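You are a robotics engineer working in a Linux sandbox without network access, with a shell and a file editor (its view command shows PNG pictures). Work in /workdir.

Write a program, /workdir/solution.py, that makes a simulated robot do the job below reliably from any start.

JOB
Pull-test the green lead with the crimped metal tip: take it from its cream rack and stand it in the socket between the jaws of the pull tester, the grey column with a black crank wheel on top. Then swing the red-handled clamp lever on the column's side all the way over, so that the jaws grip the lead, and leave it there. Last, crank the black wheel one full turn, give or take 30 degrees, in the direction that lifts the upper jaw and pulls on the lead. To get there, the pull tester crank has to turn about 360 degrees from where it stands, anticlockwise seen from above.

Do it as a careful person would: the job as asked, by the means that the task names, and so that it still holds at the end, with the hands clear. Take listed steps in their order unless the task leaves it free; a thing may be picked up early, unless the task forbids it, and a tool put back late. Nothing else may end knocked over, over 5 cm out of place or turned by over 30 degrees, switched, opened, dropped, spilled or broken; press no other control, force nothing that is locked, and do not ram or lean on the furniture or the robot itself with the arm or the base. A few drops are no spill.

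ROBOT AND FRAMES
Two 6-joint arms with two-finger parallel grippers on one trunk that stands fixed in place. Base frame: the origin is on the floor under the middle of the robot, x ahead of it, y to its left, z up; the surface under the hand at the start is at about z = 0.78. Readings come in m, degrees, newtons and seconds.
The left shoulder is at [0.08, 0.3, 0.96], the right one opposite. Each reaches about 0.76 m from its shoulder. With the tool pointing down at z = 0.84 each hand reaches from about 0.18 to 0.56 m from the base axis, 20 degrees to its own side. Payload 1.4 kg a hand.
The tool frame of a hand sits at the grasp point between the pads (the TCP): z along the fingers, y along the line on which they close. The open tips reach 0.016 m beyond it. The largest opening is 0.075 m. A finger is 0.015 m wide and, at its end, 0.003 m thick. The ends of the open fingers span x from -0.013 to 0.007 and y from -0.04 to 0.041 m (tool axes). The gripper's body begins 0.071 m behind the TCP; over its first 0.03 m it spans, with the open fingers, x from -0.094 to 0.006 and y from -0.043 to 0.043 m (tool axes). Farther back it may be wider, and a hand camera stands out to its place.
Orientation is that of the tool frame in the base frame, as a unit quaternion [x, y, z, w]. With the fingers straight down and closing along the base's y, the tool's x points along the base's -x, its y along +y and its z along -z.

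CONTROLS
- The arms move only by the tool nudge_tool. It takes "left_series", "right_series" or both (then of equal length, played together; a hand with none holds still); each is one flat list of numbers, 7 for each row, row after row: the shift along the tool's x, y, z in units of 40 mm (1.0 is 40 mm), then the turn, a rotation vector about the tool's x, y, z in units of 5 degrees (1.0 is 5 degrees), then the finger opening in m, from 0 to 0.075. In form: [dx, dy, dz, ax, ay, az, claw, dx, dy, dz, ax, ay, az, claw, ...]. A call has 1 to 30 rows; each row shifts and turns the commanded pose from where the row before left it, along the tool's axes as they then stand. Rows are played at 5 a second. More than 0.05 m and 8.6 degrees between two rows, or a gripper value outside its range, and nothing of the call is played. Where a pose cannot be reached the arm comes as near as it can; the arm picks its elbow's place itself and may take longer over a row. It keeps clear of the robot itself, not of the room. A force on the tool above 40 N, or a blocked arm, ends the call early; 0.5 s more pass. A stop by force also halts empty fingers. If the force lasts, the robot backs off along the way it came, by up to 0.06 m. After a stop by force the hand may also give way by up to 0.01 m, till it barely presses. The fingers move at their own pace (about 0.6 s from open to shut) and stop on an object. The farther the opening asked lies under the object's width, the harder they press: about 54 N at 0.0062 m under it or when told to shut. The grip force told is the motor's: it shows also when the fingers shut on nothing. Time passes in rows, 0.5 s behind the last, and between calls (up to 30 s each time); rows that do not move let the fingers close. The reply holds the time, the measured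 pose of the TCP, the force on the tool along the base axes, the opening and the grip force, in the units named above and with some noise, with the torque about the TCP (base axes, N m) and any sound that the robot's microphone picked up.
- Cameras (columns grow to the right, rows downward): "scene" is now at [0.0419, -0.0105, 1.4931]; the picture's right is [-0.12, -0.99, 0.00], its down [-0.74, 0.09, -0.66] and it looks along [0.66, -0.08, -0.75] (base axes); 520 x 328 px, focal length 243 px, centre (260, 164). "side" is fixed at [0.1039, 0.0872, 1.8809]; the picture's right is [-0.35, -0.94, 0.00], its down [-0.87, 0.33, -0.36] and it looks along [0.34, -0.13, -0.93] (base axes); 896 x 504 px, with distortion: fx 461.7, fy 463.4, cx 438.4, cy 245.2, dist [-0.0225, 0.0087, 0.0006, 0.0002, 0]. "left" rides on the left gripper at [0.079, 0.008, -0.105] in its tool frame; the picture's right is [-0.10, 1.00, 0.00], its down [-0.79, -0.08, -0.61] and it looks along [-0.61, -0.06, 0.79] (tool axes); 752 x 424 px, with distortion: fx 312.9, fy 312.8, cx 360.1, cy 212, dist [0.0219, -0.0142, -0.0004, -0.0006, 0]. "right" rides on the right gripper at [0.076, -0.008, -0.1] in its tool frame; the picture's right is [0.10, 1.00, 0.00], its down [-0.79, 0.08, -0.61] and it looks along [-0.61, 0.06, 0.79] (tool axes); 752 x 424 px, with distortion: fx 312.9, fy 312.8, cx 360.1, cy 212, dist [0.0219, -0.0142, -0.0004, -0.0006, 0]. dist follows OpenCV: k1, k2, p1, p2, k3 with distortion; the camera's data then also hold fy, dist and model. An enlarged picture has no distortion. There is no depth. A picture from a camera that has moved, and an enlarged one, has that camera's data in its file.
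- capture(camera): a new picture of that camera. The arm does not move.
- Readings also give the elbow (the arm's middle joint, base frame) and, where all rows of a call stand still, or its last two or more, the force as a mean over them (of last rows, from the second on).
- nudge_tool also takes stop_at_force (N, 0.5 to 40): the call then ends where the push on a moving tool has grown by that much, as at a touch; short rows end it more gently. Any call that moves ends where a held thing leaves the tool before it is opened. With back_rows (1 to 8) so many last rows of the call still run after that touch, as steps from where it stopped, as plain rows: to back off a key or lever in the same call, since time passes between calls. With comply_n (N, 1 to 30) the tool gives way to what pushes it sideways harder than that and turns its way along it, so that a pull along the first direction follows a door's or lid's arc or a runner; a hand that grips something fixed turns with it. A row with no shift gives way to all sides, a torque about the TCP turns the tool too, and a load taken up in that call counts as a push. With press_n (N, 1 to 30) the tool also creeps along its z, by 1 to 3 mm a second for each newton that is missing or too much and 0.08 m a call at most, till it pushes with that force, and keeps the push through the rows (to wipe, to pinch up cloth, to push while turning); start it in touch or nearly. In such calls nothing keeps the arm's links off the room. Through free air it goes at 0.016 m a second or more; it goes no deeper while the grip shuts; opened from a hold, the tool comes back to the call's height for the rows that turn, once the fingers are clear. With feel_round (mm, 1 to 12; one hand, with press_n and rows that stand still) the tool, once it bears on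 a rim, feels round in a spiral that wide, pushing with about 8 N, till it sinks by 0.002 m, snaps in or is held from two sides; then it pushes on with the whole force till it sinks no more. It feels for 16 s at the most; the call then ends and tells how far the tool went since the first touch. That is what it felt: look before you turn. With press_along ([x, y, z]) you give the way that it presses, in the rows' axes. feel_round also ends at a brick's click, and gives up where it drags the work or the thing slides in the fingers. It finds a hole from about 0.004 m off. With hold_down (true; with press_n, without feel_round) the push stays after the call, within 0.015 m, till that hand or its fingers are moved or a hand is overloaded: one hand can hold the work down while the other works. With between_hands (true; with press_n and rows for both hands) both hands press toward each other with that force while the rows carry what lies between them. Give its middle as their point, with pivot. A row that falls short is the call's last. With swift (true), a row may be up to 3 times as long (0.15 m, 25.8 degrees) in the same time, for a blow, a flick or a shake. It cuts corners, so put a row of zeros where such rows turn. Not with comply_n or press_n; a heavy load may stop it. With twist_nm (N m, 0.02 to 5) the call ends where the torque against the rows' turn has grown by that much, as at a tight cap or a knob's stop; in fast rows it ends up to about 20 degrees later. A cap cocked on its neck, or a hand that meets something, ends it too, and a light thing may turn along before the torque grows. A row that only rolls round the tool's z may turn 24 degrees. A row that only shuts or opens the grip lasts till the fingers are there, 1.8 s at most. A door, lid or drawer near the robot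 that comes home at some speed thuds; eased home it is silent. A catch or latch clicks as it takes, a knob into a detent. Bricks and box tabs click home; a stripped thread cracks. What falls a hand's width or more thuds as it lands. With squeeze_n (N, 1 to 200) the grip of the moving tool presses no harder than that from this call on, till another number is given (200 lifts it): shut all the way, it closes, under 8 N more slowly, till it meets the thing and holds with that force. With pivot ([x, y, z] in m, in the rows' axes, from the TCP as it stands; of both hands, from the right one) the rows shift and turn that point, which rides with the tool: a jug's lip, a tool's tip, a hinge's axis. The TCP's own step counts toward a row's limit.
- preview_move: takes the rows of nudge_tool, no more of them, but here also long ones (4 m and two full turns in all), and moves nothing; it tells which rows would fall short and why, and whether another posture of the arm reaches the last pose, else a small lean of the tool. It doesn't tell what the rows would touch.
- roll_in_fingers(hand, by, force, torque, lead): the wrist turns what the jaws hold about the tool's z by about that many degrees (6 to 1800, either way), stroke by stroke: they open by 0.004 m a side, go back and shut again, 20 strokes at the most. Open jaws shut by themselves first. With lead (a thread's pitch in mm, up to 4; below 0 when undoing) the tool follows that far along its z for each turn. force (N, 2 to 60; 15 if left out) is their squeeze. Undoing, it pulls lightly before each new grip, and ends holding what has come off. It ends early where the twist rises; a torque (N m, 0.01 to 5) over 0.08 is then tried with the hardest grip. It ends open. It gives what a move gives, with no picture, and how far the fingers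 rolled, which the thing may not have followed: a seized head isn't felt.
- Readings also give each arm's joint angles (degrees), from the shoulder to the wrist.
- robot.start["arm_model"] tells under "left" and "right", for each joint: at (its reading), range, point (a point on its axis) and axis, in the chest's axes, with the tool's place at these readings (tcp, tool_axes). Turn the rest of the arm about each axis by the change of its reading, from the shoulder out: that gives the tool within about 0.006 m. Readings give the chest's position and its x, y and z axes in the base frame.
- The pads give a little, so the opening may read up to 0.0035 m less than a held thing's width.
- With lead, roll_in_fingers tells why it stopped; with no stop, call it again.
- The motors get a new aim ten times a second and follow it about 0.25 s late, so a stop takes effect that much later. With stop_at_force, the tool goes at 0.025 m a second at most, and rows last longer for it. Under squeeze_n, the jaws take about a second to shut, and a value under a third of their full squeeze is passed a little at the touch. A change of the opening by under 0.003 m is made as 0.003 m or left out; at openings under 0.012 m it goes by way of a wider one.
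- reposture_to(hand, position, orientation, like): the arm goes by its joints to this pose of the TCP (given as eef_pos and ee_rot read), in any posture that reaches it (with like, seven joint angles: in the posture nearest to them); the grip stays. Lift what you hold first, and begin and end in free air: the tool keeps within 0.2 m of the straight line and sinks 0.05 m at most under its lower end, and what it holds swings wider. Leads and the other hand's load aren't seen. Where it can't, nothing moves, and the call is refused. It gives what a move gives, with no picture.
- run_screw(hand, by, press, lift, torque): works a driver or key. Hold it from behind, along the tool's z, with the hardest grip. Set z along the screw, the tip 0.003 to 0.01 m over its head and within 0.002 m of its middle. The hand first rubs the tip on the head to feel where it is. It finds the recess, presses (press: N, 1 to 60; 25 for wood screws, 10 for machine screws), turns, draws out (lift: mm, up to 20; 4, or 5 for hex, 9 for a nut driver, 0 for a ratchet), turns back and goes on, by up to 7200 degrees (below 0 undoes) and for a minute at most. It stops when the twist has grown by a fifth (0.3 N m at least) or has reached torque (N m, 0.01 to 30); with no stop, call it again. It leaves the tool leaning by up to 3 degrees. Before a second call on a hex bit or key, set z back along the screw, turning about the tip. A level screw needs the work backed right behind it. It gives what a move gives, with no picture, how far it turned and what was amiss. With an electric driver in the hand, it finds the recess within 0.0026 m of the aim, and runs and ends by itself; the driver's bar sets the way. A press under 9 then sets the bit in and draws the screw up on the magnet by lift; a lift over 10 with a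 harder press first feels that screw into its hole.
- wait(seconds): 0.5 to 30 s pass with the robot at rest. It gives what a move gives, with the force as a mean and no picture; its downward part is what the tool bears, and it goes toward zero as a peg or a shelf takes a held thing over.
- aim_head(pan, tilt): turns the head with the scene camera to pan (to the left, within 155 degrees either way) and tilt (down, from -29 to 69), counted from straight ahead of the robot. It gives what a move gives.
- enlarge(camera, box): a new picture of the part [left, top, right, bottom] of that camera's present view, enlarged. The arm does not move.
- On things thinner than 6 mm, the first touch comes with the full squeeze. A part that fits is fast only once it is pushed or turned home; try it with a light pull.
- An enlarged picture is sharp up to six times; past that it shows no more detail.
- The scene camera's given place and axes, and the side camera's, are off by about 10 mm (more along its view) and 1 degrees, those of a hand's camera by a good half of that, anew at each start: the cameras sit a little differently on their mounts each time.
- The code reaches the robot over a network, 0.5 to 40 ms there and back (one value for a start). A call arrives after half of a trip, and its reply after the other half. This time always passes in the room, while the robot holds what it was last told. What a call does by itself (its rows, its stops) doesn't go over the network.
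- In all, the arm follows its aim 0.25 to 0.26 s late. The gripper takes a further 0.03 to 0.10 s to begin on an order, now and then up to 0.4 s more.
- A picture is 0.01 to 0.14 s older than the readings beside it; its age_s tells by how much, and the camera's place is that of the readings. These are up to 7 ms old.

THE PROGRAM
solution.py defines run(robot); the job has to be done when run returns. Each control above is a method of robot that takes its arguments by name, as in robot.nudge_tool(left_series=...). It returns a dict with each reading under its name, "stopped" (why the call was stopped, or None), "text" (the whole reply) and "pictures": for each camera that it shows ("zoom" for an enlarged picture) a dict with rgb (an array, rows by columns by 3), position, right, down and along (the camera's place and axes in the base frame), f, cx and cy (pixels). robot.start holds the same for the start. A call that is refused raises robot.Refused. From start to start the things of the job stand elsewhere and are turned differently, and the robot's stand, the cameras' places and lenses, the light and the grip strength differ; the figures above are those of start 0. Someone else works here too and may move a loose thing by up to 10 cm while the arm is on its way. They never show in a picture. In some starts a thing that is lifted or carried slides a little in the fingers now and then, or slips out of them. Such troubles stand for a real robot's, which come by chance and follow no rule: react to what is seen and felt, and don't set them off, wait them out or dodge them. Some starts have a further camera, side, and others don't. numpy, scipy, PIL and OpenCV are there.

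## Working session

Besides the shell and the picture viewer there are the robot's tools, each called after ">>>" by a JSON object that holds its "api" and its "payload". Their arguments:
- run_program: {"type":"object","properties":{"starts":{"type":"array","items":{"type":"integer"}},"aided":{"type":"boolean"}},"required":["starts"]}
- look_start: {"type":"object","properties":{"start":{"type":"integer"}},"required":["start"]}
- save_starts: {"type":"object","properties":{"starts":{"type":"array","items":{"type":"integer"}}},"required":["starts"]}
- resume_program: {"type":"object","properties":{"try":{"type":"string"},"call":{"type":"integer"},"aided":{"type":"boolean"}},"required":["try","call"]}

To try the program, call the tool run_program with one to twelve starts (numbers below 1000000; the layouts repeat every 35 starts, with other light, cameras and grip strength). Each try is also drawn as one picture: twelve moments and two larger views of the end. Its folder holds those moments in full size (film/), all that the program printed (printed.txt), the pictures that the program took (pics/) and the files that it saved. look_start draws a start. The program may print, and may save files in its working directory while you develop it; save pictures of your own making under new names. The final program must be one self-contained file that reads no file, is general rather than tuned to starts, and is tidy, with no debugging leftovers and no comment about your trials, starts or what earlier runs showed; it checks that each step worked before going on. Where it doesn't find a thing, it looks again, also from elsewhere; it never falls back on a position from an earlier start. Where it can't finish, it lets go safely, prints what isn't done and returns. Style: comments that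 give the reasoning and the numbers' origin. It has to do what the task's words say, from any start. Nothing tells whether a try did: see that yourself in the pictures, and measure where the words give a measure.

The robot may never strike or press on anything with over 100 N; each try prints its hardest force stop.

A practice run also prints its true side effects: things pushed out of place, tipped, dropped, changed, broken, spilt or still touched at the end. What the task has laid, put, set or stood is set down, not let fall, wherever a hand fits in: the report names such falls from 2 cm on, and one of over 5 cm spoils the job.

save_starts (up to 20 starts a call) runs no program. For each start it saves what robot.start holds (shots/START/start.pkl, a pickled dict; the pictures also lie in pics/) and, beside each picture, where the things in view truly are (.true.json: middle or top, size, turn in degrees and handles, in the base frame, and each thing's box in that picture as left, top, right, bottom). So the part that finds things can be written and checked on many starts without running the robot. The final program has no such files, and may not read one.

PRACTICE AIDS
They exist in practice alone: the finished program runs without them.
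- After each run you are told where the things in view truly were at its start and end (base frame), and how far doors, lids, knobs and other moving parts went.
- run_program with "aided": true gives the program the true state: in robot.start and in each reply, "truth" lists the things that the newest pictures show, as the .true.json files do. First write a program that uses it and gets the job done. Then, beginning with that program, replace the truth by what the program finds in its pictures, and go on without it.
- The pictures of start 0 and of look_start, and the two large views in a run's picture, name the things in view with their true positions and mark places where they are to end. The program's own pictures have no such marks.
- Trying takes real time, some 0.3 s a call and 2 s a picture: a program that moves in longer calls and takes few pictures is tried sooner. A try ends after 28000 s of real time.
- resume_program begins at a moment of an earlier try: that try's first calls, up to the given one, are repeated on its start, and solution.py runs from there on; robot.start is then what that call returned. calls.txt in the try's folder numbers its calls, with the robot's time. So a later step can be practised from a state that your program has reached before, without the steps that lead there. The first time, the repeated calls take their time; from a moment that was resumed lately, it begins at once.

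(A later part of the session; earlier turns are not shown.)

```bash
cd /workdir && sed -n 28,125p src/j.py; cat src/m.py src/v.py
```

```text
    def move(self, arm, *goals, step=30):
        if not arm.go(*goals, step=step):
            raise Stuck(f'the {arm.side} hand does not get to where it is sent')

    def park(self):
        """Both hands to their ready places: up and back first, since all that stands tall is ahead of them."""
        for arm in (self.right, self.left):
            if norm(gap(arm.pose, arm.ready)[:3]) > 30:
                back = arm.pose.copy()
                back[0, 3] -= np.clip(back[0, 3] - arm.ready[0, 3], 0, 90)
                back[2, 3] = max(back[2, 3], arm.ready[2, 3])
                arm.go(back, arm.ready)

    def note(self, *a):
        pass

    # ---- looking

    def picture(self, camera):
        return View(self.robot.capture(camera=camera)['pictures'][camera])

    def zoom(self, camera, fit, point, times):
        """A Fit carried over to an enlarged picture round a point."""
        half = fit.view.size / 2 / times
        middle = np.clip(fit.pixel(point), half + 0.01, fit.view.size - half - 0.01)
        reply = self.robot.enlarge(camera=camera, box=np.r_[middle - half, middle + half].tolist())
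        view = View(reply['pictures']['zoom'])
        return Fit(view, fit.shape, fit.camera @ inv(fit.view.pose) @ view.pose)

    def calibrate(self, arm):
        """A hand's camera sits a little off its told place; the open fingers in its picture tell where."""
        view = View(self.robot.start['pictures'][arm.side])
        fit = find(view, Fingers(arm.claw), arm.told_mount, 0.1, (-1.5, 0, 1.5), (0.93, 0.96, 1, 1.04, 1.08))
        self.note('calib', fit.score, gap(arm.told_mount, fit.camera) * [1, 1, 1, 57, 57, 57])
        if fit.score > 0.3:
            arm.mount = fit.camera

    def survey(self, rough, fine, height, period, yaws, allowed=lambda pose: True):
        """Poses of a thing, as the head camera finds them and an enlarged picture bears them out."""
        for pan, tilt in self.HEAD_AIMS:
            self.call('aim_head', pan=pan, tilt=tilt)
            view = self.picture('scene')
            for pose in candidates(view, rough, height, period, yaws, allowed):
                close = self.zoom('scene', Fit(view, fine, inv(pose) @ view.pose), fine.centre, 2.5)
                fit = find(close.view, fine, close.camera, 0.03)
                self.note('survey', pose[:3, 3], fit.score)
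                if fit.score > self.LEAST[fine]:
                    yield on_bench(fit, fit.view.pose, height, period), fit

    def survey_tester(self, about=0):
        """The tester's pose and its crank's and lever's angles, as the head camera sees them."""
        for pose, fit in self.survey(FAR_TESTER, FAR_TESTER, BENCH + FLOOR, 360, range(-40, 41, 8)):
            knob = knob_place(fit, about, 180)
            self.note('head: crank', knob, 'lever', lever_angle(fit))
            if knob is not None:
                return pose, knob[0], lever_angle(fit)
        raise Stuck('the head camera does not find the pull tester and its crank')

    def glance(self, arm, shape, pose):
        """A hand's picture, with its camera where the last look and the moves since have put it."""
        view = self.picture(arm.side)
        arm.reading = view.pose @ inv(arm.told_mount)       # the arm may have crept since its last reply
        return Fit(view, shape, inv(pose) @ arm.pose @ arm.mount)

    def look(self, arm, shape, pose):
        """Find a thing near a pose in a hand's picture, and in a second one farther round it; None if it isn't seen."""
        for search in ((0.17, (-4, 0, 4), (0.93, 1, 1.07)), (0.35, (-9, -3, 3, 9), (0.8, 0.9, 1, 1.1, 1.2))):
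            guess = self.glance(arm, shape, pose)
            fit = find(guess.view, shape, guess.camera, *search)
            self.note('look', arm.side, fit.score, gap(arm.pose, pose @ fit.camera @ inv(arm.mount)) * [1, 1, 1, 57, 57, 57])
            if fit.score > self.LEAST[shape]:
                return fit
        return None

    def look_at_tester(self, arm):
        """Correct a hand's pose by the tester. That is bolted down, so a failed look is tried from farther back."""
        for _ in range(3):
            fit = self.look(arm, self.jaws, self.tester)
            if fit:
                arm.correct(self.tester @ fit.camera @ inv(arm.mount))
                return fit
            arm.shift(self.tester[:3, :3] @ [-8, 0, 12], step=8)
        raise Stuck(f'the {arm.side} camera does not find the tester')

    def look_at_rack(self):
        """The rack is loose, so it is put where it is seen; its level corrects the left hand's height and slant."""
        arm = self.left
        fit = self.look(arm, RACK, self.rack)
        if fit:
            self.rack = on_bench(fit, arm.pose @ arm.mount, BENCH, 360)
            arm.correct(self.rack @ fit.camera @ inv(arm.mount))
        return fit

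    def find_tester(self):
        arm = self.left
        self.calibrate(arm)
        self.calibrate(self.right)
        self.tester, self.crank_start, _ = self.survey_tester()

# ---------------------------------------------------------------- the things, as measured in calibrated pictures

BENCH = 780                         # the bench top's height, from the robot's description

# A lead, upward from its foot: a green sleeve, then the crimp's brass barrel, then its flat blade.
SLEEVE, BARREL, LENGTH, RADIUS = 98.5, 106, 118, 2.3

# The rack, from the middle of its underside, y along its row of pockets, whose floors lie 8 up.
POCKETS = [np.array([0, y, 8.]) for y in (-80, -40, 0, 40, 80)]
RACK_BODY = ([(block(*x, -100, 100, 8, 48, 1.5), 5) for x in ((-30, -4), (4, 30))] +
             [(block(-4, 4, max(y - 16, -100), min(y + 16, 100), 8, 48, 0.1), 3) for y in range(-100, 101, 40)] +
             [(block(-30, 30, -100, 100, 0, 8, 1.5), 5)])
RACK_LEADS = [part for _, y, z in POCKETS for part in (
    (post(0, y, 48, z + SLEEVE, RADIUS, 16), 2), (post(0, y, z + SLEEVE, z + BARREL, 2.8, 16), 1),
    (block(-3, 3, y - 1, y + 1, z + BARREL, z + LENGTH, 0.2), 1.5))]
RACK = Shape(RACK_BODY + RACK_LEADS, (0, 0, 48))
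RACK_BLOCK = Shape([(block(-30, 30, -100, 100, 0, 48, 1.5), 4)], (0, 0, 48))
FAR_RACK = Shape([(block(-30, 30, -100, 100, 0, 48, 1.5), 3)] +
                 [(post(0, y, 48, z + LENGTH, RADIUS, 16), 8) for _, y, z in POCKETS], (0, 0, 48))

# The tester, from the floor of its socket, 20 over the bench: x from the jaws to the column, z up.
FLOOR, RIM, JAW_TOP = 20, 45, 120
LEVER_PIVOT, LEVER_OPEN, LEVER_SWING = np.array([40, 50, 110.]), 104.5, 70
CRANK_AXIS, CRANK_ARM, KNOB_FOOT, KNOB_TOP = np.array([95, 0, 0.]), 45, 234, 291
HANDLE = 9                          # the radius of the lever's handle and of the crank's knob


TESTER_BULK = [(block(60, 130, -35, 35, -12, 220, 5), 4), (post(95, 0, 222, KNOB_FOOT, 53), 8),     # column, wheel
               (block(-30, 170, -260, -100, -12, 153, 5), 5), (block(-60, 210, -300, 100, -20, -12, 2), 5)]  # box, plate


def tester_shape(left):
    """The tester without its red parts, with the faces of its moving jaws at y = left."""
    jaws = [(block(-12, back, *y, z, z + 26, 1.5), 2)
            for z in (46, 94) for back, y in ((14, (left, left + 16)), (60, (-25, -4.5)))]
    socket = [(block(*box, 1), 2) for box in (
        (-10.5, 10.5, -10.5, -4.5, 0, RIM), (-10.5, 10.5, 4.5, 10.5, 0, RIM), (-10.5, -4.5, -4.5, 4.5, 0, RIM),
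        (4.5, 10.5, -4.5, 4.5, 0, RIM), (-10.5, 10.5, -10.5, 10.5, -12, 0))]
    return Shape(TESTER_BULK + jaws + socket + [
        (block(16, 60, -4.5, 30, 94, 120, 1.5), 3), (block(15, 60, -4.5, 45, 46, 56, 1.5), 3),      # jaw carriers
        (block(34, 60, -12, 12, 155, 167, 1.5), 2), (post(47, 0, 167, 212, 2.5), 3),                # nut, spindle
        (post(47, 0, 120, 155, 6.5), 0),                                                            # spring
        (block(45, 60, 30, 60, 90, 101, 1.5), 3), (post(40, 50, 102, 118, 10), 3)], (30, 0, 100))   # lever's hub


OPEN_TESTER, CLAMPED_TESTER = tester_shape(14), tester_shape(-0.3)
FAR_TESTER = Shape(TESTER_BULK + [(block(-12, 60, -25, 30, 0, JAW_TOP, 1), 0)], (60, -80, 125))


class Fingers:
    """The outline of the two open fingers in the tool's frame, as the hand's own camera sees it."""
    centre = np.zeros(3)
    LINE = np.array([[5.47, 15.04, -30.46], [5.3, 7.56, -12.01], [4.96, 2.72, 16.1],
                     [4.13, 0.06, 15.66], [-7.51, -0.2, 13.87], [-35.89, 0.99, -18.42]])

    def __init__(self, opening):
        rows = []
        for side in (-1, 1):
            line = (self.LINE + [0, opening / 2, 0]) * [1, side, 1]
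            for a, b, count in zip(line, line[1:], (30, 30, 8, 16, 30)):
                rows += [np.r_[a + (b - a) * (i + 0.5) / count, unit(b - a)] for i in range(count)]
        self.rows = np.array(rows)

    def edges(self, eye):
        return self.rows[:, :3], self.rows[:, 3:], np.ones(len(self.rows), bool)


TIP = np.array([4.5, 0, 16])        # the corner of the fingers that is lowest when they slant down


# ---------------------------------------------------------------- reading the pictures

def on_bench(fit, camera, height, period):
    """The upright pose of a fitted shape whose origin is at a known height: one picture tells distance poorly."""
    pose, eye = camera @ inv(fit.camera), camera[:3, 3]
    ray = carry(pose, fit.shape.centre) - eye
    axes = turn('z', nearest(bearing(pose[:3, 0]), 0, period))
    return frame(eye + ray * (height + fit.shape.centre[2] - eye[2]) / ray[2] - axes @ fit.shape.centre, axes)


def candidates(view, shape, height, period, yaws, allowed):
    """The four likeliest distinct poses of a shape on the part of the bench that the arms reach."""
    cameras = [inv(frame([x, y, height], turn('z', yaw))) @ view.pose
               for x in range(150, 751, 100) for y in range(-400, 401, 100) for yaw in yaws]
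    cameras = [camera for camera in cameras if view.holds(Fit(view, shape, camera).pixel(shape.centre), 10)]
    poses = []
    for fit in matches(view, shape, cameras, 0.08 * view.f):    # 0.08 radians bridge half a step of that grid
        pose = on_bench(fit, view.pose, height, period)
        if len(poses) < 4 and allowed(pose) and all(norm(pose[:3, 3] - other[:3, 3]) > 50 for other in poses):
            poses.append(pose)
    return poses


def trace(fit, solid, foot, neck, reach):
    """Move the line from foot to neck across the line of sight, by up to reach, onto a green sleeve.

    Gives the new ends and the share of the line's visible part that is green. The bench is green too, so what
    counts is a band as wide as the sleeve that is greener than both its sides.
    """
    rgb = fit.view.rgb.astype(np.float32)
    green = np.clip(rgb[..., 1] - np.maximum(rgb[..., 0], rgb[..., 2]), 0, None)
    ends = np.mgrid[:81, :81].reshape(2, -1).T
    for cell in (reach / 40, 0.05):
        across = unit(np.cross(neck - foot, fit.eye - neck))
        t = np.linspace(0.03, 0.97, 90)
        line = foot + t[:, None] * (neck - foot)
        seen = fit.view.holds(fit.pixel(line), 2) & ~solid.hidden(line, fit.eye)
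        if seen.sum() < 10:
            return foot, neck, 0
        t, line, d = t[seen], line[seen], np.arange(-40, 41) * cell
        core, left, right = (
            sample(green, fit.pixel(line[:, None] + (d[:, None] + np.linspace(*band, 9)).reshape(-1, 1) * across))
            .reshape(len(t), len(d), -1).mean(2) for band in ((-2, 2), (-4.2, -2.5), (2.5, 4.2)))
        ridge = np.clip(core - np.maximum(left, right), 0, None)
        cells = np.rint(ends[:, :1] * (1 - t) + ends[:, 1:] * t).astype(int)
        best = np.sqrt(ridge)[np.arange(len(t)), cells].sum(1).argmax()
        foot, neck = foot + d[ends[best, 0]] * across, neck + d[ends[best, 1]] * across
    pick = np.arange(len(t)), cells[best]
    return foot, neck, np.mean(ridge[pick] > np.maximum(4, 0.25 * core[pick]))


def collar(fit, foot, neck, reach):
    """The point of a traced line, within reach of its neck, where green sleeve meets brass; None if there is none."""
    along = unit(neck - foot)
    across = unit(np.cross(along, fit.eye - neck))
    axis = neck + np.arange(-reach - 4, reach + 4, 0.1)[:, None] * along
    skin = axis + 2.5 * np.cross(across, along)
    rgb = sample(fit.view.rgb, fit.pixel(skin[:, None] + np.linspace(-1.5, 1.5, 7)[:, None] * across)).mean(1)
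    mean = np.array([np.convolve(channel, np.ones(40) / 40, 'valid') for channel in rgb.T]).T     # over 4 mm
    below, above = mean[:-40], mean[40:]
    i = ((below[:, 1] - below[:, 0]) - (above[:, 1] - above[:, 0])).argmax()
    green = below[i, 1] > 1.2 * max(below[i, 0], below[i, 2])
    brass = above[i, 0] > 0.85 * above[i, 1] and min(above[i, :2]) > 1.15 * above[i, 2]     # olive where it is shaded
    return axis[i + 40] if green and brass else None


def red_handle(fit, a, b):
    """Which of the rods from a[i] to b[i] has red just inside its outline and none outside; None if none has."""
    rgb = fit.view.rgb.astype(np.float32)
    red = np.clip(((rgb[..., 0] - rgb[..., 1:].max(2)) / (rgb[..., 0] + 20) - 0.2) / 0.2, 0, 1)
    along = unit(b - a)
    across = unit(np.cross(along, fit.eye - a))
    rim = [(a + t * (b - a) + side * HANDLE * across, side * across)
           for t in np.linspace(0.05, 0.95, 10) for side in (-1, 1)]
    for end, way in ((a, -along), (b, along)):      # the outline has the far half of an end that faces the camera
        bulge = np.cross(along, across) * np.sign(((fit.eye - end) * way).sum(1, keepdims=True))
        rim += [(end + HANDLE * (np.cos(t) * across + np.sin(t) * bulge), way) for t in np.radians([45, 75, 105, 135])]
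    points, outward = (np.stack(column, 1) for column in zip(*rim))
    scores = np.mean([sample(red, fit.pixel(points - d * outward)) - sample(red, fit.pixel(points + d * outward))
                      for d in (0.5, 1.5, 3.5)], (0, 2))
    return scores.argmax() if scores.max() > 0.35 else None


def round_about(centre, angle, radius):
    angle = np.radians(angle)
    return centre + np.stack([radius * np.cos(angle), radius * np.sin(angle), 0 * angle], -1)


def lever_angle(fit):
    """How far the lever has been swung, or None; its red handle lies 46 to 82 from the pivot."""
    angles = np.arange(-10., 81)
    best = red_handle(fit, *(round_about(LEVER_PIVOT, LEVER_OPEN + angles, radius) for radius in (46, 82)))
    return None if best is None else angles[best]


def knob_place(fit, about, span, play=0):
    """The crank's angle within span of about, and its knob's radius if the camera may be off by play; or None."""
    angles, radii = (grid.ravel() for grid in np.meshgrid(about + np.arange(-span, span + 1.),
                                                          CRANK_ARM + np.arange(-play, play + 1.)))
    feet = round_about(CRANK_AXIS, angles, radii)
    best = red_handle(fit, feet + [0, 0, KNOB_FOOT], feet + [0, 0, KNOB_TOP])
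    return None if best is None else (angles[best], radii[best])
```

```bash
cd /workdir && ls; ls dev; cat dev/edit.py; cat summ.sh; cat dev/stats.py; ls tries 2>/dev/null | tail -20; for f in dev/exp*.py; do echo "== $f"; head -40 $f; done | head -150
```

```text
build.sh
dev
kin.py
old
pics
runs
shots
solution.py
src
start0
summ.py
summ.sh
ba.py
bp.py
crop.py
dbg.py
dims.py
e1.py
e2.py
e3.py
e4.py
e5.py
e6.py
e7.py
e8.py
e9.py
edit.py
exp1.py
exp2.py
exp3.py
fing.py
fing2.py
lib.py
lib0.py
model.py
mont.py
ov.py
plot.py
rack.py
reach.py
s1.py
s2.py
s3.py
s4.py
s5.py
s6.py
s7.py
s8.py
stats.py
t1.py
vis.py
x1.py
def edit(path,*pairs):
    s=open(path).read()
    for a,b in pairs:
        assert s.count(a)==1,(s.count(a),a)
        s=s.replace(a,b)
    open(path,'w').write(s)
def between(path,a,b,new):
    s=open(path).read(); i=s.index(a); j=s.index(b,i); open(path,'w').write(s[:i]+new+s[j:])
#!/bin/bash
# short digest of the logs of one run number
for d in /workdir/runs/$1_*; do echo "== $d"; grep -E "${2:-!!|tip |stereo|stands|lever [0-9]+ |False  ?\[|crank}" $d/log.txt | cut -c1-${3:-130}; done
import re,glob,sys,numpy as np
np.set_printoptions(precision=1,suppress=True,linewidth=200)
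num=lambda l:[float(x) for x in re.findall(r'-?\d+\.?\d*',l)]
for r in sys.argv[1:]:
  for d in sorted(glob.glob(f'/workdir/runs/{r}_*'),key=lambda d:int(d.split('start')[1])):
    L=open(d+'/log.txt').read().split('\n')
    mv=[np.abs(num(l.split('moved')[1])[:6]).max() for l in L if 'stereo' in l]
    looks=[num(l)[1] for l in L if ' look ' in l]
    sv=[num(l)[-1] for l in L if ' survey ' in l]
    cal=[num(l)[1] for l in L if ' calib ' in l]
    st=[num(l)[-1] for l in L if ' stands ' in l]
    tip=[np.array(num(l)[1:4]) for l in L if ' tip ' in l]
    ins=[np.array(num(l)[1:4]) for l in L if 'stereo' in l][1:2]
    rel=[num(l)[3] for l in L if 'release at' in l]
    push=max([num(l)[2] for l in L if ' drive ' in l] or [0])
    F=max(np.linalg.norm(num(l.split(' F[')[1])[:3]) for l in L if ' F[' in l)
    ev=sum('MISSED' in l for l in L),sum('!! st' in l for l in L),sum('reach' in l for l in L),sum(' go ' in l and 'False' in l for l in L)
    print(d.split('start')[1].rjust(4),'slide %.1f'%max(mv or [0]),'look %.2f/%d'%(min(looks),len(looks)),'cal %.2f'%min(cal),'sv',' '.join('%.2f'%s for s in sv[:6]),'tip',*tip,'foot',*ins,'rel',*rel,'collar',*st,'push %.0f F %.0f'%(push,F),ev)
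== dev/exp1.py
def _stand(self):
    arm=self.left
    self.move(arm, self.with_foot_at([-70, 4.5, 70]))
    self.look_at_tester(arm)
    def st(tag):
        qc=least_squares(lambda q: gap(arm.aim, arm.forward(q)[0])*np.repeat([1,100],3), arm.q).x
        print(tag, self.held_line()[0], 'dq', np.array2string(np.degrees(qc-arm.q),precision=2), 'q', np.degrees(arm.q), 'F',arm.force, file=_F, flush=True)
    def up():
        self.move(arm, self.with_foot_at([-70, 4.5, 70]))
        self.move(arm, self.with_foot_at([-40, 3, 68]),step=8); st('at')
    up()
    for i in range(14):
        arm.shift([0,0,-3],step=2,rest=1); st('A')
    up()
    _sh=arm.shift
    def sh(*a,**k):
        r=_sh(*a,**k); st('B'); return r
    arm.shift=sh
    arm.lower(self.hold[:3,3],carry(self.tester,[-40,0,54]))
    st('--')
    arm.lower(self.hold[:3,3],carry(self.tester,[-40,0,36]),3)
    arm.shift=_sh
    up()
    for i in range(4):
        arm.shift([0,0,-10],step=3,rest=1); st('C')
    raise Stuck('exp')
Job.stand=_stand
== dev/exp2.py
def _stand(self):
    arm=self.left
    self.move(arm, self.with_foot_at([-70, 4.5, 70]))
    fit=self.look_at_tester(arm)
    self.zoom('left',fit,np.array([0,0,45.]),5)
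    self.move(arm, self.with_foot_at([-45, 4.5, 68]))
    self.move(self.right, self.right.ready, self.tester @ aimed([-120, -150, 210], 60, 50))
    self.measure_hold(25)
    def st(tag):
        print(tag, self.held_line()[0], 'lag', (arm.aim-arm.reading)[:3,3], 'F',arm.force, file=_F, flush=True)
    for tx,ty in ((0,0),(-2,0),(2,0),(0,-1.5),(0,2),(-1,-1)):
        self.move(arm, self.with_foot_at([tx, 2, 72], 1.5), step=8)
        self.look_at_tester(arm)
        arm.lower(self.hold[:3,3],carry(self.tester,[tx,ty,54]))
        self.measure_hold(8)
        st('T %s %s'%(tx,ty))
        z0=self.held_line()[0][2]; cmd=0
        for i in range(10):
            f=self.held_line()[0]
            arm.shift([*np.clip(.5*([tx,ty]-f[:2]),-1,1),-2.5],step=2,rest=1); cmd+=2.5; st('B')
            z=self.held_line()[0][2]
            if z<38 or cmd-(z0-z)>5: break
        self.measure_hold(8)
    raise Stuck('exp')
Job.stand=_stand
== dev/exp3.py
def run(robot):
    job=Job(robot); arm=job.left
    m=robot.start['arm_model']['left']; print(np.array(m['range']).T, np.array(m['point'])*1000, m['tcp'])
    arm.go(arm.ready); arm.go(aimed([450,150,1150],-25,20))
    arm.low[2]=0
    sh=arm.points[0]
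    for hd,pitch,way in ((-22.7,15,(670,-280,115)),(-22.7,0,(670,-280,115)),(-45,15,(670,-280,115))):
      for d in range(700,765,6):
        goal=aimed(np.array([80,300,960])+unit(np.array(way,float))*d,hd,pitch)
        q=arm.solve(goal,arm.q)
        row=gap(np.eye(4),inv(arm.aim)@goal)
        r=robot.preview_move(left_series=[*row[:3]/40,*np.degrees(row[3:])/5,0.05])
        print(hd,pitch,d,np.degrees(q),r['text'][-90:].replace('\n',' '))
        if q[2]<0.05: break
```

```bash
cd /workdir && ls runs | tail -14; cat runs/023_start16/log.txt | cut -c1-190 | grep -v "lower\|drive" | head -70; for d in runs/023_*; do grep " lower" $d/log.txt | sed -n '20p' | grep -o "w[0-9.-]* "; done | tr '\n' ' '
```

```text
022_start19
022_start52
023_start1
023_start11
023_start14
023_start15
023_start16
023_start18
023_start2
023_start3
023_start4
023_start5
023_start7
023_start9
0 calib 0.63 [ 4.   2.9  0.   0.2  0.8 -0.5] 
0 calib 0.64 [ 4.  -7.7 -2.4 -0.1 -0.3 -0.8] 
2 survey [560.8  81.3 800. ] 0.43 
2 head: crank (-91.00 45.00) lever 0.00 
8 go left True [ 451.2   93.9 1030. ] [ 0.4  0.6  0.8 -0.4  0.1 -0.3]  F[ 0.7 -0.4  1.3] w24.1 e78
8 look left 0.32 [-2.3  3.8  0.9 -0.2 -0.4 -0.2] 
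8 pitch 48 0 
12 go right True [ 396.7 -302.9  984.4] [ 0.2 -0.4 -1.4 -0.1  0.9 -0.1]  F[ 3.4 -0.9  0.8] w75.0 e88
15 go left True [397.3 300.4 985.1] [-2.  -0.  -0.3  0.1 -0.4  0.2]  F[-5.2  0.3 -2. ] w24.1 e88
16 survey [457.8 -26.4 780. ] 0.54 
22 go left True [426.2 -26.6 966.6] [-0.4 -0.2  4.2 -1.1 -0.4 -0.2]  F[-6.7  6.2 -2.8] w24.1 e33
22 look left 0.43 [-2.5 -0.7 -1.8 -0.3  0.1 -0.2] 
22 green 40.00 1.00 [  0.   40.  106.1] 
25 go left True [453.4  15.  936.9] [-1.  -1.6 -4.1 -0.1  0.8 -0.3]  F[ 1.3 -3.1  0.3] w24.1 e85
25 look left 0.52 [-2.3 -1.4 -0.   0.3  0.3 -0.2] 
25 green 40.00 1.00 [ -0.   39.8 106.4] 
37 look left 0.50 [ 0.6  0.9  0.7 -0.  -0.   0.1] 
37 tip [ 0.3  1.4 -8.6] 
39 look left 0.44 [ 0.3  0.1  0.1 -0.  -0.   0. ] 
46 go left True [484.2  79.8 994. ] [-0.2  1.  -5.9  0.7  0.6  0.1]  F[ 3.5 -2.6  1.5] w0.8 e82
46 look left 0.32 [-1.8 -2.2  0.3  0.1 -0.1 -0. ] 
48 go left True [509.2  79.9 992. ] [-1.8  2.9  4.3 -0.3 -0.6  0.1]  F[-4.8  3.4 -2.1] w0.8 e77
52 go right True [ 442.4  -76.1 1010. ] [-1.5 -3.6  0.1 -0.1  0.5 -0.5]  F[-3.7 -1.3 -2.3] w75.0 e86
52 look left 0.36 [-0.3  0.4  0.6  0.  -0.1 -0. ] 
52 look right 0.31 [-0.8  3.2  3.  -0.2 -1.5 -0.1] 
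52   trace [-44.6   7.6  72.7] [-46.    8.7 171.2] 1.00 
52   trace [-44.7   7.5  72.7] [-46.5   8.  171.2] 1.00 
52 stereo [-44.7   7.6  72.7] [-46.2   8.7 171.2] moved [-0.1  0.1  0. ] [-0.2  0.9 -0. ] True 
56 go left True [553.   79.9 996. ] [-0.8  2.1  2.5 -0.  -0.8  0.2]  F[-5.4  3.2 -3.3] w0.8 e61
56 look left 0.39 [ 0.5  0.4 -0.3  0.   0.  -0. ] 
66 look left 0.39 [ 0.9  2.4 -0.   0.   0.1  0.2] 
66 look right 0.31 [-0.  -0.1 -0.2 -0.  -0.   0. ] 
66   trace [-0.9  2.6 51.9] [ -0.8   4.9 150.4] 1.00 
66   trace [-1.3  2.9 51.9] [ -1.    5.1 150.4] 1.00 
66 stereo [-1.4  2.7 52. ] [ -1.    5.  150.5] moved [-0.5  0.   0.1] [-0.2  0.   0.1] True 
77 look left 0.35 [-0.1 -0.2 -0.3  0.   0.  -0. ] 
77 look right 0.31 [-0.   0.3 -0.  -0.  -0.  -0. ] 
77   trace [-2.5  0.5 34.1] [ -1.7   2.6 132.6] 1.00 
77   trace [-2.6  0.4 34.1] [ -1.8   2.7 132.6] 1.00 
77 stereo [-2.5  0.5 34.1] [ -1.8   2.6 132.6] moved [-0.   0.2 -0. ] [-0.1 -0.  -0. ] True 
88 release at [[ -0.9  -0.   13.9] [ -0.8   2.5 112.3]] 
92 look left 0.36 [ 0.2 -0.3 -0.2 -0.  -0.  -0. ] 
92 stands [-0.1 -0.8  0. ] [ 0.4  5.8 98.5] 1.00 [ 0.4  5.8 98.3] 
96 go right True [ 396.7 -302.9  984.4] [ 0.3  0.8  0.3  0.5 -0.2  0.9]  F[-3.3 -0.2 -1.6] w75.0 e88
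100 go left True [583.5 190.7 943. ] [ 0.5  1.3  4.2  0.2 -0.4  0.5]  F[ 1.4 -1.1  2. ] w39.9 e63
100 look left 0.29 [-0.3  1.1  0.8  0.1 -0.7 -0. ] 
110 look left 0.26 [ 0.4  2.   0.1  0.  -0.   0.2] 
127 !!  heard: click 
146 look left 0.35 [-1.2 -3.9 -0.6 -0.6  0.3 -0.3] 
146 lever 67 70.00 
146   clamped ([-1.3 -2.7 -0. ] [-0.9 -1.9 98.5] 1.00) 
149 go left True [ 558.1  112.4 1081. ] [-2.   1.2  6.  -0.3 -0.5  0.1]  F[-0.9  0.6  0. ] w49.7 e83
149 look left 0.34 [-2.3 -3.2 -0.9  0.3 -1.1  1.6] 
154 go left True [ 651.9   33.8 1076.9] [-1.4  2.1  5.7 -0.3 -0.5 -0.3]  F[-3.3  0.6 -0.8] w49.7 e43
155 stroke -91.00 -42.00 [ 0.3 -1.6 -2.5  0.1  0.2 -0.1] 
176 knob -48.00 (-48.00 46.00)  F[ 2.5 -2.1  0.2] w49.7 e35
178 go left True [ 680.9   47.  1077.7] [-2.6  2.5  6.4 -0.5 -0.6  0.5]  F[-0.8  0.2  0.5] w49.7 e36
180 stroke -48.00 1.29 [-0.2 -1.1 -0.6  2.   3.3 -1.3] 
199 knob 0.00 (-1.00 42.00)  F[ 3.  -0.5  1.7] w49.7 e36
201 go left True [ 697.2   78.4 1076.9] [-1.4  2.   5.  -0.3 -0.4  0.3]  F[-7.7  0.1 -2.3] w49.7 e34
202 stroke -1.00 48.00 [ 1.4 -0.8 -4.4  2.4  4.3 -1.7] 
225 knob 43.00 (39.00 44.00)  F[ 1.1 -0.5  1.5] w50.4 e48
227 go left True [ 690.6  104.4 1075.2] [-2.2  1.5  5.1 -0.3 -0.5  0.4]  F[-7.   0.9 -2.6] w50.4 e35
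229 stroke 39.00 89.00 [ 2.  -0.7 -3.3  1.1  1.8 -0.9] 
248 knob 85.00 (79.00 42.00)  F[ 4.2 -1.7  1.9] w49.8 e63
251 go left True [ 667.7  117.3 1073.6] [-2.5  1.8  3.  -0.1 -0.3  0.4]  F[-7.1  1.6 -3.2] w49.8 e52
251 stroke 79.00 121.00 [ 2.5 -1.8 -3.   0.1  0.3 -0.4] 
268 knob 114.00 (111.00 44.00)  F[ 3.9 -1.7  1. ] w50.3 e69
270 go left True [ 645.2  113.1 1072.5] [-2.5  1.7  4.  -0.1 -0.2  0.3]  F[-5.   0.8 -1.2] w50.3 e63
271 stroke 111.00 154.50 [ 1.7 -0.9  0.2  0.1 -0.3 -0.3] 
w0.8  w0.7  w0.9  w0.9  w0.8  w1.4  w0.8  w0.7  w1.0  w0.9  w0.7  w0.9  
```

>>> {"api": "run_program", "payload": {"starts": [125,371,3526,35027,70033,175034,257,332,416,487,700000,875006]}}

```text
start 125: the simulator could not run this start; take another

start 371: the simulator could not run this start; take another

start 3526: the simulator could not run this start; take another

start 35027: the program ran to its end; ended at 364 s after 240 calls; force stops 0; side effects: none; picture: runs/024_start35027/film.png
truly, at the start (base frame, m): crimped lead middle [0.338, 0.01, 0.847], turned -180.0 degrees; pull tester lead socket top [0.56, 0.07, 0.8], turned -90.0 degrees; pull tester clamp lever middle [0.591, 0.156, 0.91], turned to 0.0 degrees (shut 0.0, open 70.0); pull tester crank middle [0.655, 0.065, 1.032], turned to -0.0 degrees (shut 0.0, open 360.0); parts bin middle [0.38, -0.28, 0.802], turned -90.0 degrees; terminal reel middle [0.38, 0.27, 0.791], turned -1.0 degrees; sleeved lead middle [0.38, -0.47, 0.847], turned 0.0 degrees; bare lead middle [0.38, 0.47, 0.847], turned 0.0 degrees; pull tester zero button middle [0.521, -0.145, 0.843], slid to -0.0 (shut 0.0, open 0.004); crimping machine power switch middle [0.518, 0.457, 0.84], turned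 to -0.0 degrees (shut 0.0, open 90.0); crimped lead middle [0.338, -0.11, 0.847], turned 180.0 degrees; sleeved lead middle [0.38, -0.51, 0.847], turned 0.0 degrees; crimped lead middle [0.338, -0.07, 0.847], turned 180.0 degrees; sleeved lead middle [0.38, -0.55, 0.847], turned 0.0 degrees; pull tester power switch middle [0.518, -0.087, 0.84], turned to -0.0 degrees (shut 0.0, open 90.0); bare lead middle [0.38, 0.55, 0.847], turned 0.0 degrees
truly, at the end (base frame, m): crimped lead middle [0.561, 0.068, 0.863], turned 144.0 degrees; pull tester lead socket top [0.56, 0.07, 0.8], turned -90.0 degrees; pull tester clamp lever middle [0.563, 0.124, 0.91], turned to 70.0 degrees (shut 0.0, open 70.0); pull tester crank middle [0.655, 0.065, 1.032], turned to 360.4 degrees (shut 0.0, open 360.0); parts bin middle [0.38, -0.28, 0.802], turned -90.0 degrees; terminal reel middle [0.38, 0.27, 0.791], turned -1.0 degrees; sleeved lead middle [0.38, -0.47, 0.847], turned 0.0 degrees; sleeved lead middle [0.38, -0.51, 0.847], turned 0.0 degrees; crimped lead middle [0.338, -0.11, 0.847], turned -180.0 degrees; pull tester zero button middle [0.521, -0.145, 0.843], slid to -0.0 (shut 0.0, open 0.004); sleeved lead middle [0.38, -0.55, 0.847], turned 0.0 degrees; pull tester upper jaw middle [0.561, 0.078, 0.916], slid to 0.0144 (shut 0.0, open 0.018); crimped lead middle [0.338, -0.07, 0.847], turned -180.0 degrees; crimped lead middle [0.338, 0.05, 0.847], turned -180.0 degrees; pull tester power switch middle [0.518, -0.087, 0.84], turned to -0.0 degrees (shut 0.0, open 90.0); bare lead middle [0.38, 0.55, 0.847], turned 0.0 degrees
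truly, parts that move: pull tester clamp lever turns from 0 (shut) to 70 (open) degrees: 0 at the start, 0 to 70 on the way, 70 at the end; pull tester crank turns from 0 (shut) to 360 (open) degrees: -0 at the start, -0 to 360.4 on the way, 360.4 at the end; pull tester zero button slides from 0 (shut) to 4 (open) mm: -0 at the start, -0 to -0 on the way, -0 at the end; crimping machine power switch turns from 0 (shut) to 90 (open) degrees: -0 at the start, -0 to -0 on the way, -0 at the end; pull tester power switch turns from 0 (shut) to 90 (open) degrees: -0 at the start, -0 to -0 on the way, -0 at the end; pull tester upper jaw slides from 0 (shut) to 18 (open) mm: 0 at the start, 0 to 14.4 on the way, 14.4 at the end; pull tester lead nut slides from 0 (shut) to 40 (open) mm: -0 at the start, -0 to 10 on the way, 10 at the end; pull tester pulling head slides from 0 (shut) to 42 (open) mm: 0 at the start, 0 to 1.9 on the way, 1.5 at the end
Done: the lead is clamped in the tester, and the crank has made one turn.

start 70033: the simulator could not run this start; take another

start 175034: the simulator could not run this start; take another

start 257: the program ran to its end; ended at 337 s after 222 calls; force stops 0; side effects: none; picture: runs/024_start257/film.png
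truly, at the start (base frame, m): crimped lead middle [0.409, -0.04, 0.847], turned -180.0 degrees; pull tester lead socket top [0.51, 0.02, 0.8], turned -90.0 degrees; pull tester clamp lever middle [0.541, 0.106, 0.91], turned to 0.0 degrees (shut 0.0, open 70.0); pull tester crank middle [0.605, 0.015, 1.032], turned to -0.0 degrees (shut 0.0, open 360.0); parts bin middle [0.33, -0.33, 0.802], turned -90.0 degrees; terminal reel middle [0.33, 0.22, 0.791], turned -1.0 degrees; bare lead middle [0.33, 0.42, 0.847], turned 0.0 degrees; crimping machine start button middle [0.471, 0.349, 0.843], slid to -0.0 (shut 0.0, open 0.004); crimped lead middle [0.409, -0.16, 0.847], turned 180.0 degrees; pull tester zero button middle [0.471, -0.195, 0.843], slid to -0.0 (shut 0.0, open 0.004); bare lead middle [0.33, 0.5, 0.847], turned 0.0 degrees; crimped lead middle [0.409, -0.12, 0.847], turned 180.0 degrees; lead rack middle [0.33, 0.5, 0.804], turned -90.0 degrees; sleeved lead middle [0.33, -0.52, 0.847], turned 0.0 degrees; pull tester power switch middle [0.468, -0.137, 0.84], turned to -0.0 degrees (shut 0.0, open 90.0); bare lead middle [0.33, 0.54, 0.847], turned 0.0 degrees
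truly, at the end (base frame, m): crimped lead middle [0.511, 0.018, 0.863], turned 180.0 degrees; pull tester lead socket top [0.51, 0.02, 0.8], turned -90.0 degrees; pull tester clamp lever middle [0.513, 0.074, 0.91], turned to 70.0 degrees (shut 0.0, open 70.0); pull tester crank middle [0.605, 0.015, 1.032], turned to 363.9 degrees (shut 0.0, open 360.0); parts bin middle [0.33, -0.33, 0.802], turned -90.0 degrees; crimped lead middle [0.409, -0.16, 0.847], turned -180.0 degrees; terminal reel middle [0.33, 0.22, 0.791], turned -1.0 degrees; crimping machine start button middle [0.471, 0.349, 0.843], slid to -0.0 (shut 0.0, open 0.004); pull tester zero button middle [0.471, -0.195, 0.843], slid to -0.0 (shut 0.0, open 0.004); crimped lead middle [0.409, -0.12, 0.847], turned -180.0 degrees; pull tester power switch middle [0.468, -0.137, 0.84], turned to -0.0 degrees (shut 0.0, open 90.0); sleeved lead middle [0.33, -0.52, 0.847], turned 0.0 degrees; crimped lead middle [0.409, -0.08, 0.847], turned -180.0 degrees; lead rack middle [0.33, 0.5, 0.804], turned -90.0 degrees; lead rack middle [0.409, -0.08, 0.804], turned 90.0 degrees; sleeved lead middle [0.33, -0.56, 0.847], turned 0.0 degrees
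truly, parts that move: pull tester clamp lever turns from 0 (shut) to 70 (open) degrees: 0 at the start, 0 to 70 on the way, 70 at the end; pull tester crank turns from 0 (shut) to 360 (open) degrees: -0 at the start, -0 to 364 on the way, 363.9 at the end; crimping machine start button slides from 0 (shut) to 4 (open) mm: -0 at the start, -0 to -0 on the way, -0 at the end; pull tester zero button slides from 0 (shut) to 4 (open) mm: -0 at the start, -0 to -0 on the way, -0 at the end; pull tester power switch turns from 0 (shut) to 90 (open) degrees: -0 at the start, -0 to -0 on the way, -0 at the end; pull tester upper jaw slides from 0 (shut) to 18 (open) mm: 0 at the start, 0 to 14.4 on the way, 14.4 at the end; pull tester lead nut slides from 0 (shut) to 40 (open) mm: -0 at the start, -0 to 10.1 on the way, 10.1 at the end; pull tester pulling head slides from 0 (shut) to 42 (open) mm: 0 at the start, 0 to 2.1 on the way, 1.7 at the end
Done: the lead is clamped in the tester, and the crank has made one turn.

start 332: the program ran to its end; ended at 367 s after 238 calls; force stops 0; side effects: none; picture: runs/024_start332/film.png
truly, at the start (base frame, m): crimped lead middle [0.32, -0.09, 0.847], turned -180.0 degrees; pull tester lead socket top [0.46, -0.03, 0.8], turned -90.0 degrees; pull tester clamp lever middle [0.491, 0.056, 0.91], turned to 0.0 degrees (shut 0.0, open 70.0); pull tester crank middle [0.555, -0.035, 1.032], turned to -0.0 degrees (shut 0.0, open 360.0); bare lead middle [0.28, 0.37, 0.847], turned 0.0 degrees; crimped lead middle [0.32, -0.21, 0.847], turned 180.0 degrees; crimping machine start button middle [0.421, 0.299, 0.843], slid to -0.0 (shut 0.0, open 0.004); parts bin middle [0.28, -0.38, 0.802], turned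 -90.0 degrees; crimping machine power switch middle [0.418, 0.357, 0.84], turned to -0.0 degrees (shut 0.0, open 90.0); pull tester zero button middle [0.421, -0.245, 0.843], slid to -0.0 (shut 0.0, open 0.004); crimped lead middle [0.32, -0.17, 0.847], turned 180.0 degrees; bare lead middle [0.28, 0.45, 0.847], turned 0.0 degrees; terminal reel middle [0.28, 0.17, 0.791], turned -1.0 degrees; pull tester power switch middle [0.418, -0.187, 0.84], turned to -0.0 degrees (shut 0.0, open 90.0); lead rack middle [0.28, 0.45, 0.804], turned -90.0 degrees; crimped lead middle [0.32, -0.13, 0.847], turned 180.0 degrees
truly, at the end (base frame, m): crimped lead middle [0.462, -0.032, 0.863], turned 180.0 degrees; pull tester lead socket top [0.46, -0.03, 0.8], turned -90.0 degrees; pull tester clamp lever middle [0.463, 0.024, 0.91], turned to 70.0 degrees (shut 0.0, open 70.0); pull tester crank middle [0.555, -0.035, 1.032], turned to 356.9 degrees (shut 0.0, open 360.0); bare lead middle [0.28, 0.37, 0.847], turned 0.0 degrees; crimped lead middle [0.32, -0.21, 0.847], turned 180.0 degrees; crimping machine start button middle [0.421, 0.299, 0.843], slid to -0.0 (shut 0.0, open 0.004); crimping machine power switch middle [0.418, 0.357, 0.84], turned to -0.0 degrees (shut 0.0, open 90.0); pull tester zero button middle [0.421, -0.245, 0.843], slid to -0.0 (shut 0.0, open 0.004); crimped lead middle [0.32, -0.17, 0.847], turned 180.0 degrees; parts bin middle [0.28, -0.38, 0.802], turned -90.0 degrees; pull tester power switch middle [0.418, -0.187, 0.84], turned to -0.0 degrees (shut 0.0, open 90.0); crimped lead middle [0.32, -0.13, 0.847], turned 180.0 degrees; terminal reel middle [0.28, 0.17, 0.791], turned -1.0 degrees; lead rack middle [0.28, 0.45, 0.804], turned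 -90.0 degrees; lead rack middle [0.32, -0.13, 0.804], turned 90.0 degrees
truly, parts that move: pull tester clamp lever turns from 0 (shut) to 70 (open) degrees: 0 at the start, 0 to 70 on the way, 70 at the end; pull tester crank turns from 0 (shut) to 360 (open) degrees: -0 at the start, -0 to 357 on the way, 356.9 at the end; crimping machine start button slides from 0 (shut) to 4 (open) mm: -0 at the start, -0 to -0 on the way, -0 at the end; crimping machine power switch turns from 0 (shut) to 90 (open) degrees: -0 at the start, -0 to -0 on the way, -0 at the end; pull tester zero button slides from 0 (shut) to 4 (open) mm: -0 at the start, -0 to -0 on the way, -0 at the end; pull tester power switch turns from 0 (shut) to 90 (open) degrees: -0 at the start, -0 to -0 on the way, -0 at the end; pull tester upper jaw slides from 0 (shut) to 18 (open) mm: 0 at the start, 0 to 14.4 on the way, 14.4 at the end; pull tester lead nut slides from 0 (shut) to 40 (open) mm: -0 at the start, -0 to 9.9 on the way, 9.9 at the end
Done: the lead is clamped in the tester, and the crank has made one turn.

start 416: the simulator could not run this start; take another

start 487: the program ran to its end; ended at 351 s after 238 calls; force stops 0; side effects: none; picture: runs/024_start487/film.png
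truly, at the start (base frame, m): crimped lead middle [0.33, 0.06, 0.847], turned -180.0 degrees; pull tester lead socket top [0.51, 0.02, 0.8], turned -90.0 degrees; pull tester clamp lever middle [0.541, 0.106, 0.91], turned to 0.0 degrees (shut 0.0, open 70.0); pull tester crank middle [0.605, 0.015, 1.032], turned to -0.0 degrees (shut 0.0, open 360.0); parts bin middle [0.33, -0.33, 0.802], turned -90.0 degrees; terminal reel middle [0.33, 0.22, 0.791], turned -1.0 degrees; bare lead middle [0.33, 0.42, 0.847], turned 0.0 degrees; crimping machine start button middle [0.471, 0.349, 0.843], slid to -0.0 (shut 0.0, open 0.004); pull tester zero button middle [0.471, -0.195, 0.843], slid to -0.0 (shut 0.0, open 0.004); crimped lead middle [0.33, 0.1, 0.847], turned 180.0 degrees; bare lead middle [0.33, 0.5, 0.847], turned 0.0 degrees; lead rack middle [0.33, 0.5, 0.804], turned -90.0 degrees; sleeved lead middle [0.33, -0.52, 0.847], turned 0.0 degrees; pull tester power switch middle [0.468, -0.137, 0.84], turned to -0.0 degrees (shut 0.0, open 90.0); crimped lead middle [0.33, -0.06, 0.847], turned 180.0 degrees; bare lead middle [0.33, 0.54, 0.847], turned 0.0 degrees
truly, at the end (base frame, m): crimped lead middle [0.511, 0.018, 0.863], turned 180.0 degrees; pull tester lead socket top [0.51, 0.02, 0.8], turned -90.0 degrees; pull tester clamp lever middle [0.513, 0.074, 0.91], turned to 70.0 degrees (shut 0.0, open 70.0); pull tester crank middle [0.605, 0.015, 1.032], turned to 363.5 degrees (shut 0.0, open 360.0); parts bin middle [0.33, -0.33, 0.802], turned -90.0 degrees; bare lead middle [0.33, 0.42, 0.847], turned 0.0 degrees; terminal reel middle [0.33, 0.22, 0.791], turned -1.0 degrees; crimping machine start button middle [0.471, 0.349, 0.843],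 slid to -0.0 (shut 0.0, open 0.004); pull tester zero button middle [0.471, -0.195, 0.843], slid to -0.0 (shut 0.0, open 0.004); crimped lead middle [0.33, 0.1, 0.847], turned -180.0 degrees; pull tester power switch middle [0.468, -0.137, 0.84], turned to -0.0 degrees (shut 0.0, open 90.0); crimped lead middle [0.33, -0.06, 0.847], turned -180.0 degrees; sleeved lead middle [0.33, -0.52, 0.847], turned 0.0 degrees; lead rack middle [0.33, 0.5, 0.804], turned -90.0 degrees; bare lead middle [0.33, 0.54, 0.847], turned 0.0 degrees; crimped lead middle [0.33, -0.02, 0.847], turned -180.0 degrees
truly, parts that move: pull tester clamp lever turns from 0 (shut) to 70 (open) degrees: 0 at the start, 0 to 70 on the way, 70 at the end; pull tester crank turns from 0 (shut) to 360 (open) degrees: -0 at the start, -0 to 363.6 on the way, 363.5 at the end; crimping machine start button slides from 0 (shut) to 4 (open) mm: -0 at the start, -0 to -0 on the way, -0 at the end; pull tester zero button slides from 0 (shut) to 4 (open) mm: -0 at the start, -0 to -0 on the way, -0 at the end; pull tester power switch turns from 0 (shut) to 90 (open) degrees: -0 at the start, -0 to -0 on the way, -0 at the end; pull tester upper jaw slides from 0 (shut) to 18 (open) mm: 0 at the start, 0 to 14.4 on the way, 14.4 at the end; pull tester lead nut slides from 0 (shut) to 40 (open) mm: -0 at the start, -0 to 10.1 on the way, 10.1 at the end; pull tester pulling head slides from 0 (shut) to 42 (open) mm: 0 at the start, 0 to 2.2 on the way, 1.8 at the end
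Done: the lead is clamped in the tester, and the crank has made one turn.

start 700000: the program ran to its end; ended at 361 s after 235 calls; force stops 0; side effects: none; picture: runs/024_start700000/film.png
truly, at the start (base frame, m): crimped lead middle [0.267, -0.04, 0.847], turned -180.0 degrees; pull tester lead socket top [0.51, 0.02, 0.8], turned -90.0 degrees; pull tester clamp lever middle [0.541, 0.106, 0.91], turned to 0.0 degrees (shut 0.0, open 70.0); pull tester crank middle [0.605, 0.015, 1.032], turned to -0.0 degrees (shut 0.0, open 360.0); parts bin middle [0.33, -0.33, 0.802], turned -90.0 degrees; terminal reel middle [0.33, 0.22, 0.791], turned -1.0 degrees; bare lead middle [0.33, 0.42, 0.847], turned 0.0 degrees; crimped lead middle [0.267, -0.16, 0.847], turned 180.0 degrees; crimping machine start button middle [0.471, 0.349, 0.843], slid to -0.0 (shut 0.0, open 0.004); crimped lead middle [0.267, -0.12, 0.847], turned 180.0 degrees; pull tester zero button middle [0.471, -0.195, 0.843], slid to -0.0 (shut 0.0, open 0.004); bare lead middle [0.33, 0.5, 0.847], turned 0.0 degrees; lead rack middle [0.33, 0.5, 0.804], turned -90.0 degrees; sleeved lead middle [0.33, -0.52, 0.847], turned 0.0 degrees; crimped lead middle [0.267, -0.08, 0.847], turned 180.0 degrees; pull tester power switch middle [0.468, -0.137, 0.84], turned to -0.0 degrees (shut 0.0, open 90.0)
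truly, at the end (base frame, m): crimped lead middle [0.512, 0.018, 0.863], turned -180.0 degrees; pull tester lead socket top [0.51, 0.02, 0.8], turned -90.0 degrees; pull tester clamp lever middle [0.513, 0.074, 0.91], turned to 70.0 degrees (shut 0.0, open 70.0); pull tester crank middle [0.605, 0.015, 1.032], turned to 360.9 degrees (shut 0.0, open 360.0); parts bin middle [0.33, -0.33, 0.802], turned -90.0 degrees; crimped lead middle [0.267, -0.16, 0.847], turned 180.0 degrees; terminal reel middle [0.33, 0.22, 0.791], turned -1.0 degrees; crimped lead middle [0.267, -0.12, 0.847], turned 180.0 degrees; pull tester zero button middle [0.471, -0.195, 0.843], slid to -0.0 (shut 0.0, open 0.004); bare lead middle [0.33, 0.5, 0.847], turned 0.0 degrees; pull tester power switch middle [0.468, -0.137, 0.84], turned to -0.0 degrees (shut 0.0, open 90.0); crimped lead middle [0.267, -0.08, 0.847], turned 180.0 degrees; lead rack middle [0.33, 0.5, 0.804], turned -90.0 degrees; sleeved lead middle [0.33, -0.52, 0.847], turned 0.0 degrees; bare lead middle [0.33, 0.54, 0.847], turned 0.0 degrees; lead rack middle [0.267, -0.08, 0.804], turned 90.0 degrees
truly, parts that move: pull tester clamp lever turns from 0 (shut) to 70 (open) degrees: 0 at the start, 0 to 70 on the way, 70 at the end; pull tester crank turns from 0 (shut) to 360 (open) degrees: -0 at the start, -0 to 361 on the way, 360.9 at the end; crimping machine start button slides from 0 (shut) to 4 (open) mm: -0 at the start, -0 to -0 on the way, -0 at the end; pull tester zero button slides from 0 (shut) to 4 (open) mm: -0 at the start, -0 to -0 on the way, -0 at the end; pull tester power switch turns from 0 (shut) to 90 (open) degrees: -0 at the start, -0 to -0 on the way, -0 at the end; pull tester upper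 jaw slides from 0 (shut) to 18 (open) mm: 0 at the start, 0 to 14.4 on the way, 14.4 at the end; pull tester lead nut slides from 0 (shut) to 40 (open) mm: -0 at the start, -0 to 10 on the way, 10 at the end; pull tester pulling head slides from 0 (shut) to 42 (open) mm: 0 at the start, 0 to 1.8 on the way, 1.4 at the end
Done: the lead is clamped in the tester, and the crank has made one turn.

start 875006: the program ran to its end; ended at 332 s after 221 calls; force stops 0; side effects: none; picture: runs/024_start875006/film.png
truly, at the start (base frame, m): crimped lead middle [0.402, -0.04, 0.847], turned -180.0 degrees; pull tester lead socket top [0.51, 0.02, 0.8], turned -90.0 degrees; pull tester clamp lever middle [0.541, 0.106, 0.91], turned to 0.0 degrees (shut 0.0, open 70.0); pull tester crank middle [0.605, 0.015, 1.032], turned to -0.0 degrees (shut 0.0, open 360.0); parts bin middle [0.33, -0.33, 0.802], turned -90.0 degrees; terminal reel middle [0.33, 0.22, 0.791], turned -1.0 degrees; bare lead middle [0.33, 0.42, 0.847], turned 0.0 degrees; crimped lead middle [0.402, -0.16, 0.847], turned 180.0 degrees; crimping machine start button middle [0.471, 0.349, 0.843], slid to -0.0 (shut 0.0, open 0.004); pull tester zero button middle [0.471, -0.195, 0.843], slid to -0.0 (shut 0.0, open 0.004); bare lead middle [0.33, 0.5, 0.847], turned 0.0 degrees; crimped lead middle [0.402, -0.12, 0.847], turned 180.0 degrees; lead rack middle [0.33, 0.5, 0.804], turned -90.0 degrees; sleeved lead middle [0.33, -0.52, 0.847], turned 0.0 degrees; pull tester power switch middle [0.468, -0.137, 0.84], turned to -0.0 degrees (shut 0.0, open 90.0); crimped lead middle [0.402, -0.08, 0.847], turned 180.0 degrees
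truly, at the end (base frame, m): crimped lead middle [0.511, 0.018, 0.863], turned 180.0 degrees; pull tester lead socket top [0.51, 0.02, 0.8], turned -90.0 degrees; pull tester clamp lever middle [0.513, 0.074, 0.91], turned to 70.0 degrees (shut 0.0, open 70.0); pull tester crank middle [0.605, 0.015, 1.032], turned to 362.3 degrees (shut 0.0, open 360.0); parts bin middle [0.33, -0.33, 0.802], turned -90.0 degrees; crimped lead middle [0.402, -0.16, 0.847], turned -180.0 degrees; terminal reel middle [0.33, 0.22, 0.791], turned -1.0 degrees; crimping machine start button middle [0.471, 0.349, 0.843], slid to -0.0 (shut 0.0, open 0.004); pull tester zero button middle [0.471, -0.195, 0.843], slid to -0.0 (shut 0.0, open 0.004); crimped lead middle [0.402, -0.12, 0.847], turned -180.0 degrees; bare lead middle [0.33, 0.5, 0.847], turned 0.0 degrees; pull tester power switch middle [0.468, -0.137, 0.84], turned to -0.0 degrees (shut 0.0, open 90.0); sleeved lead middle [0.33, -0.52, 0.847], turned 0.0 degrees; crimped lead middle [0.402, -0.08, 0.847], turned -180.0 degrees; lead rack middle [0.33, 0.5, 0.804], turned -90.0 degrees; bare lead middle [0.33, 0.54, 0.847], turned 0.0 degrees
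truly, parts that move: pull tester clamp lever turns from 0 (shut) to 70 (open) degrees: 0 at the start, 0 to 70 on the way, 70 at the end; pull tester crank turns from 0 (shut) to 360 (open) degrees: -0 at the start, -0 to 362.4 on the way, 362.3 at the end; crimping machine start button slides from 0 (shut) to 4 (open) mm: -0 at the start, -0 to -0 on the way, -0 at the end; pull tester zero button slides from 0 (shut) to 4 (open) mm: -0 at the start, -0 to -0 on the way, -0 at the end; pull tester power switch turns from 0 (shut) to 90 (open) degrees: -0 at the start, -0 to -0 on the way, -0 at the end; pull tester upper jaw slides from 0 (shut) to 18 (open) mm: 0 at the start, 0 to 14.4 on the way, 14.4 at the end; pull tester lead nut slides from 0 (shut) to 40 (open) mm: -0 at the start, -0 to 10.1 on the way, 10.1 at the end; pull tester pulling head slides from 0 (shut) to 42 (open) mm: 0 at the start, 0 to 2.2 on the way, 1.8 at the end
Done: the lead is clamped in the tester, and the crank has made one turn.
```

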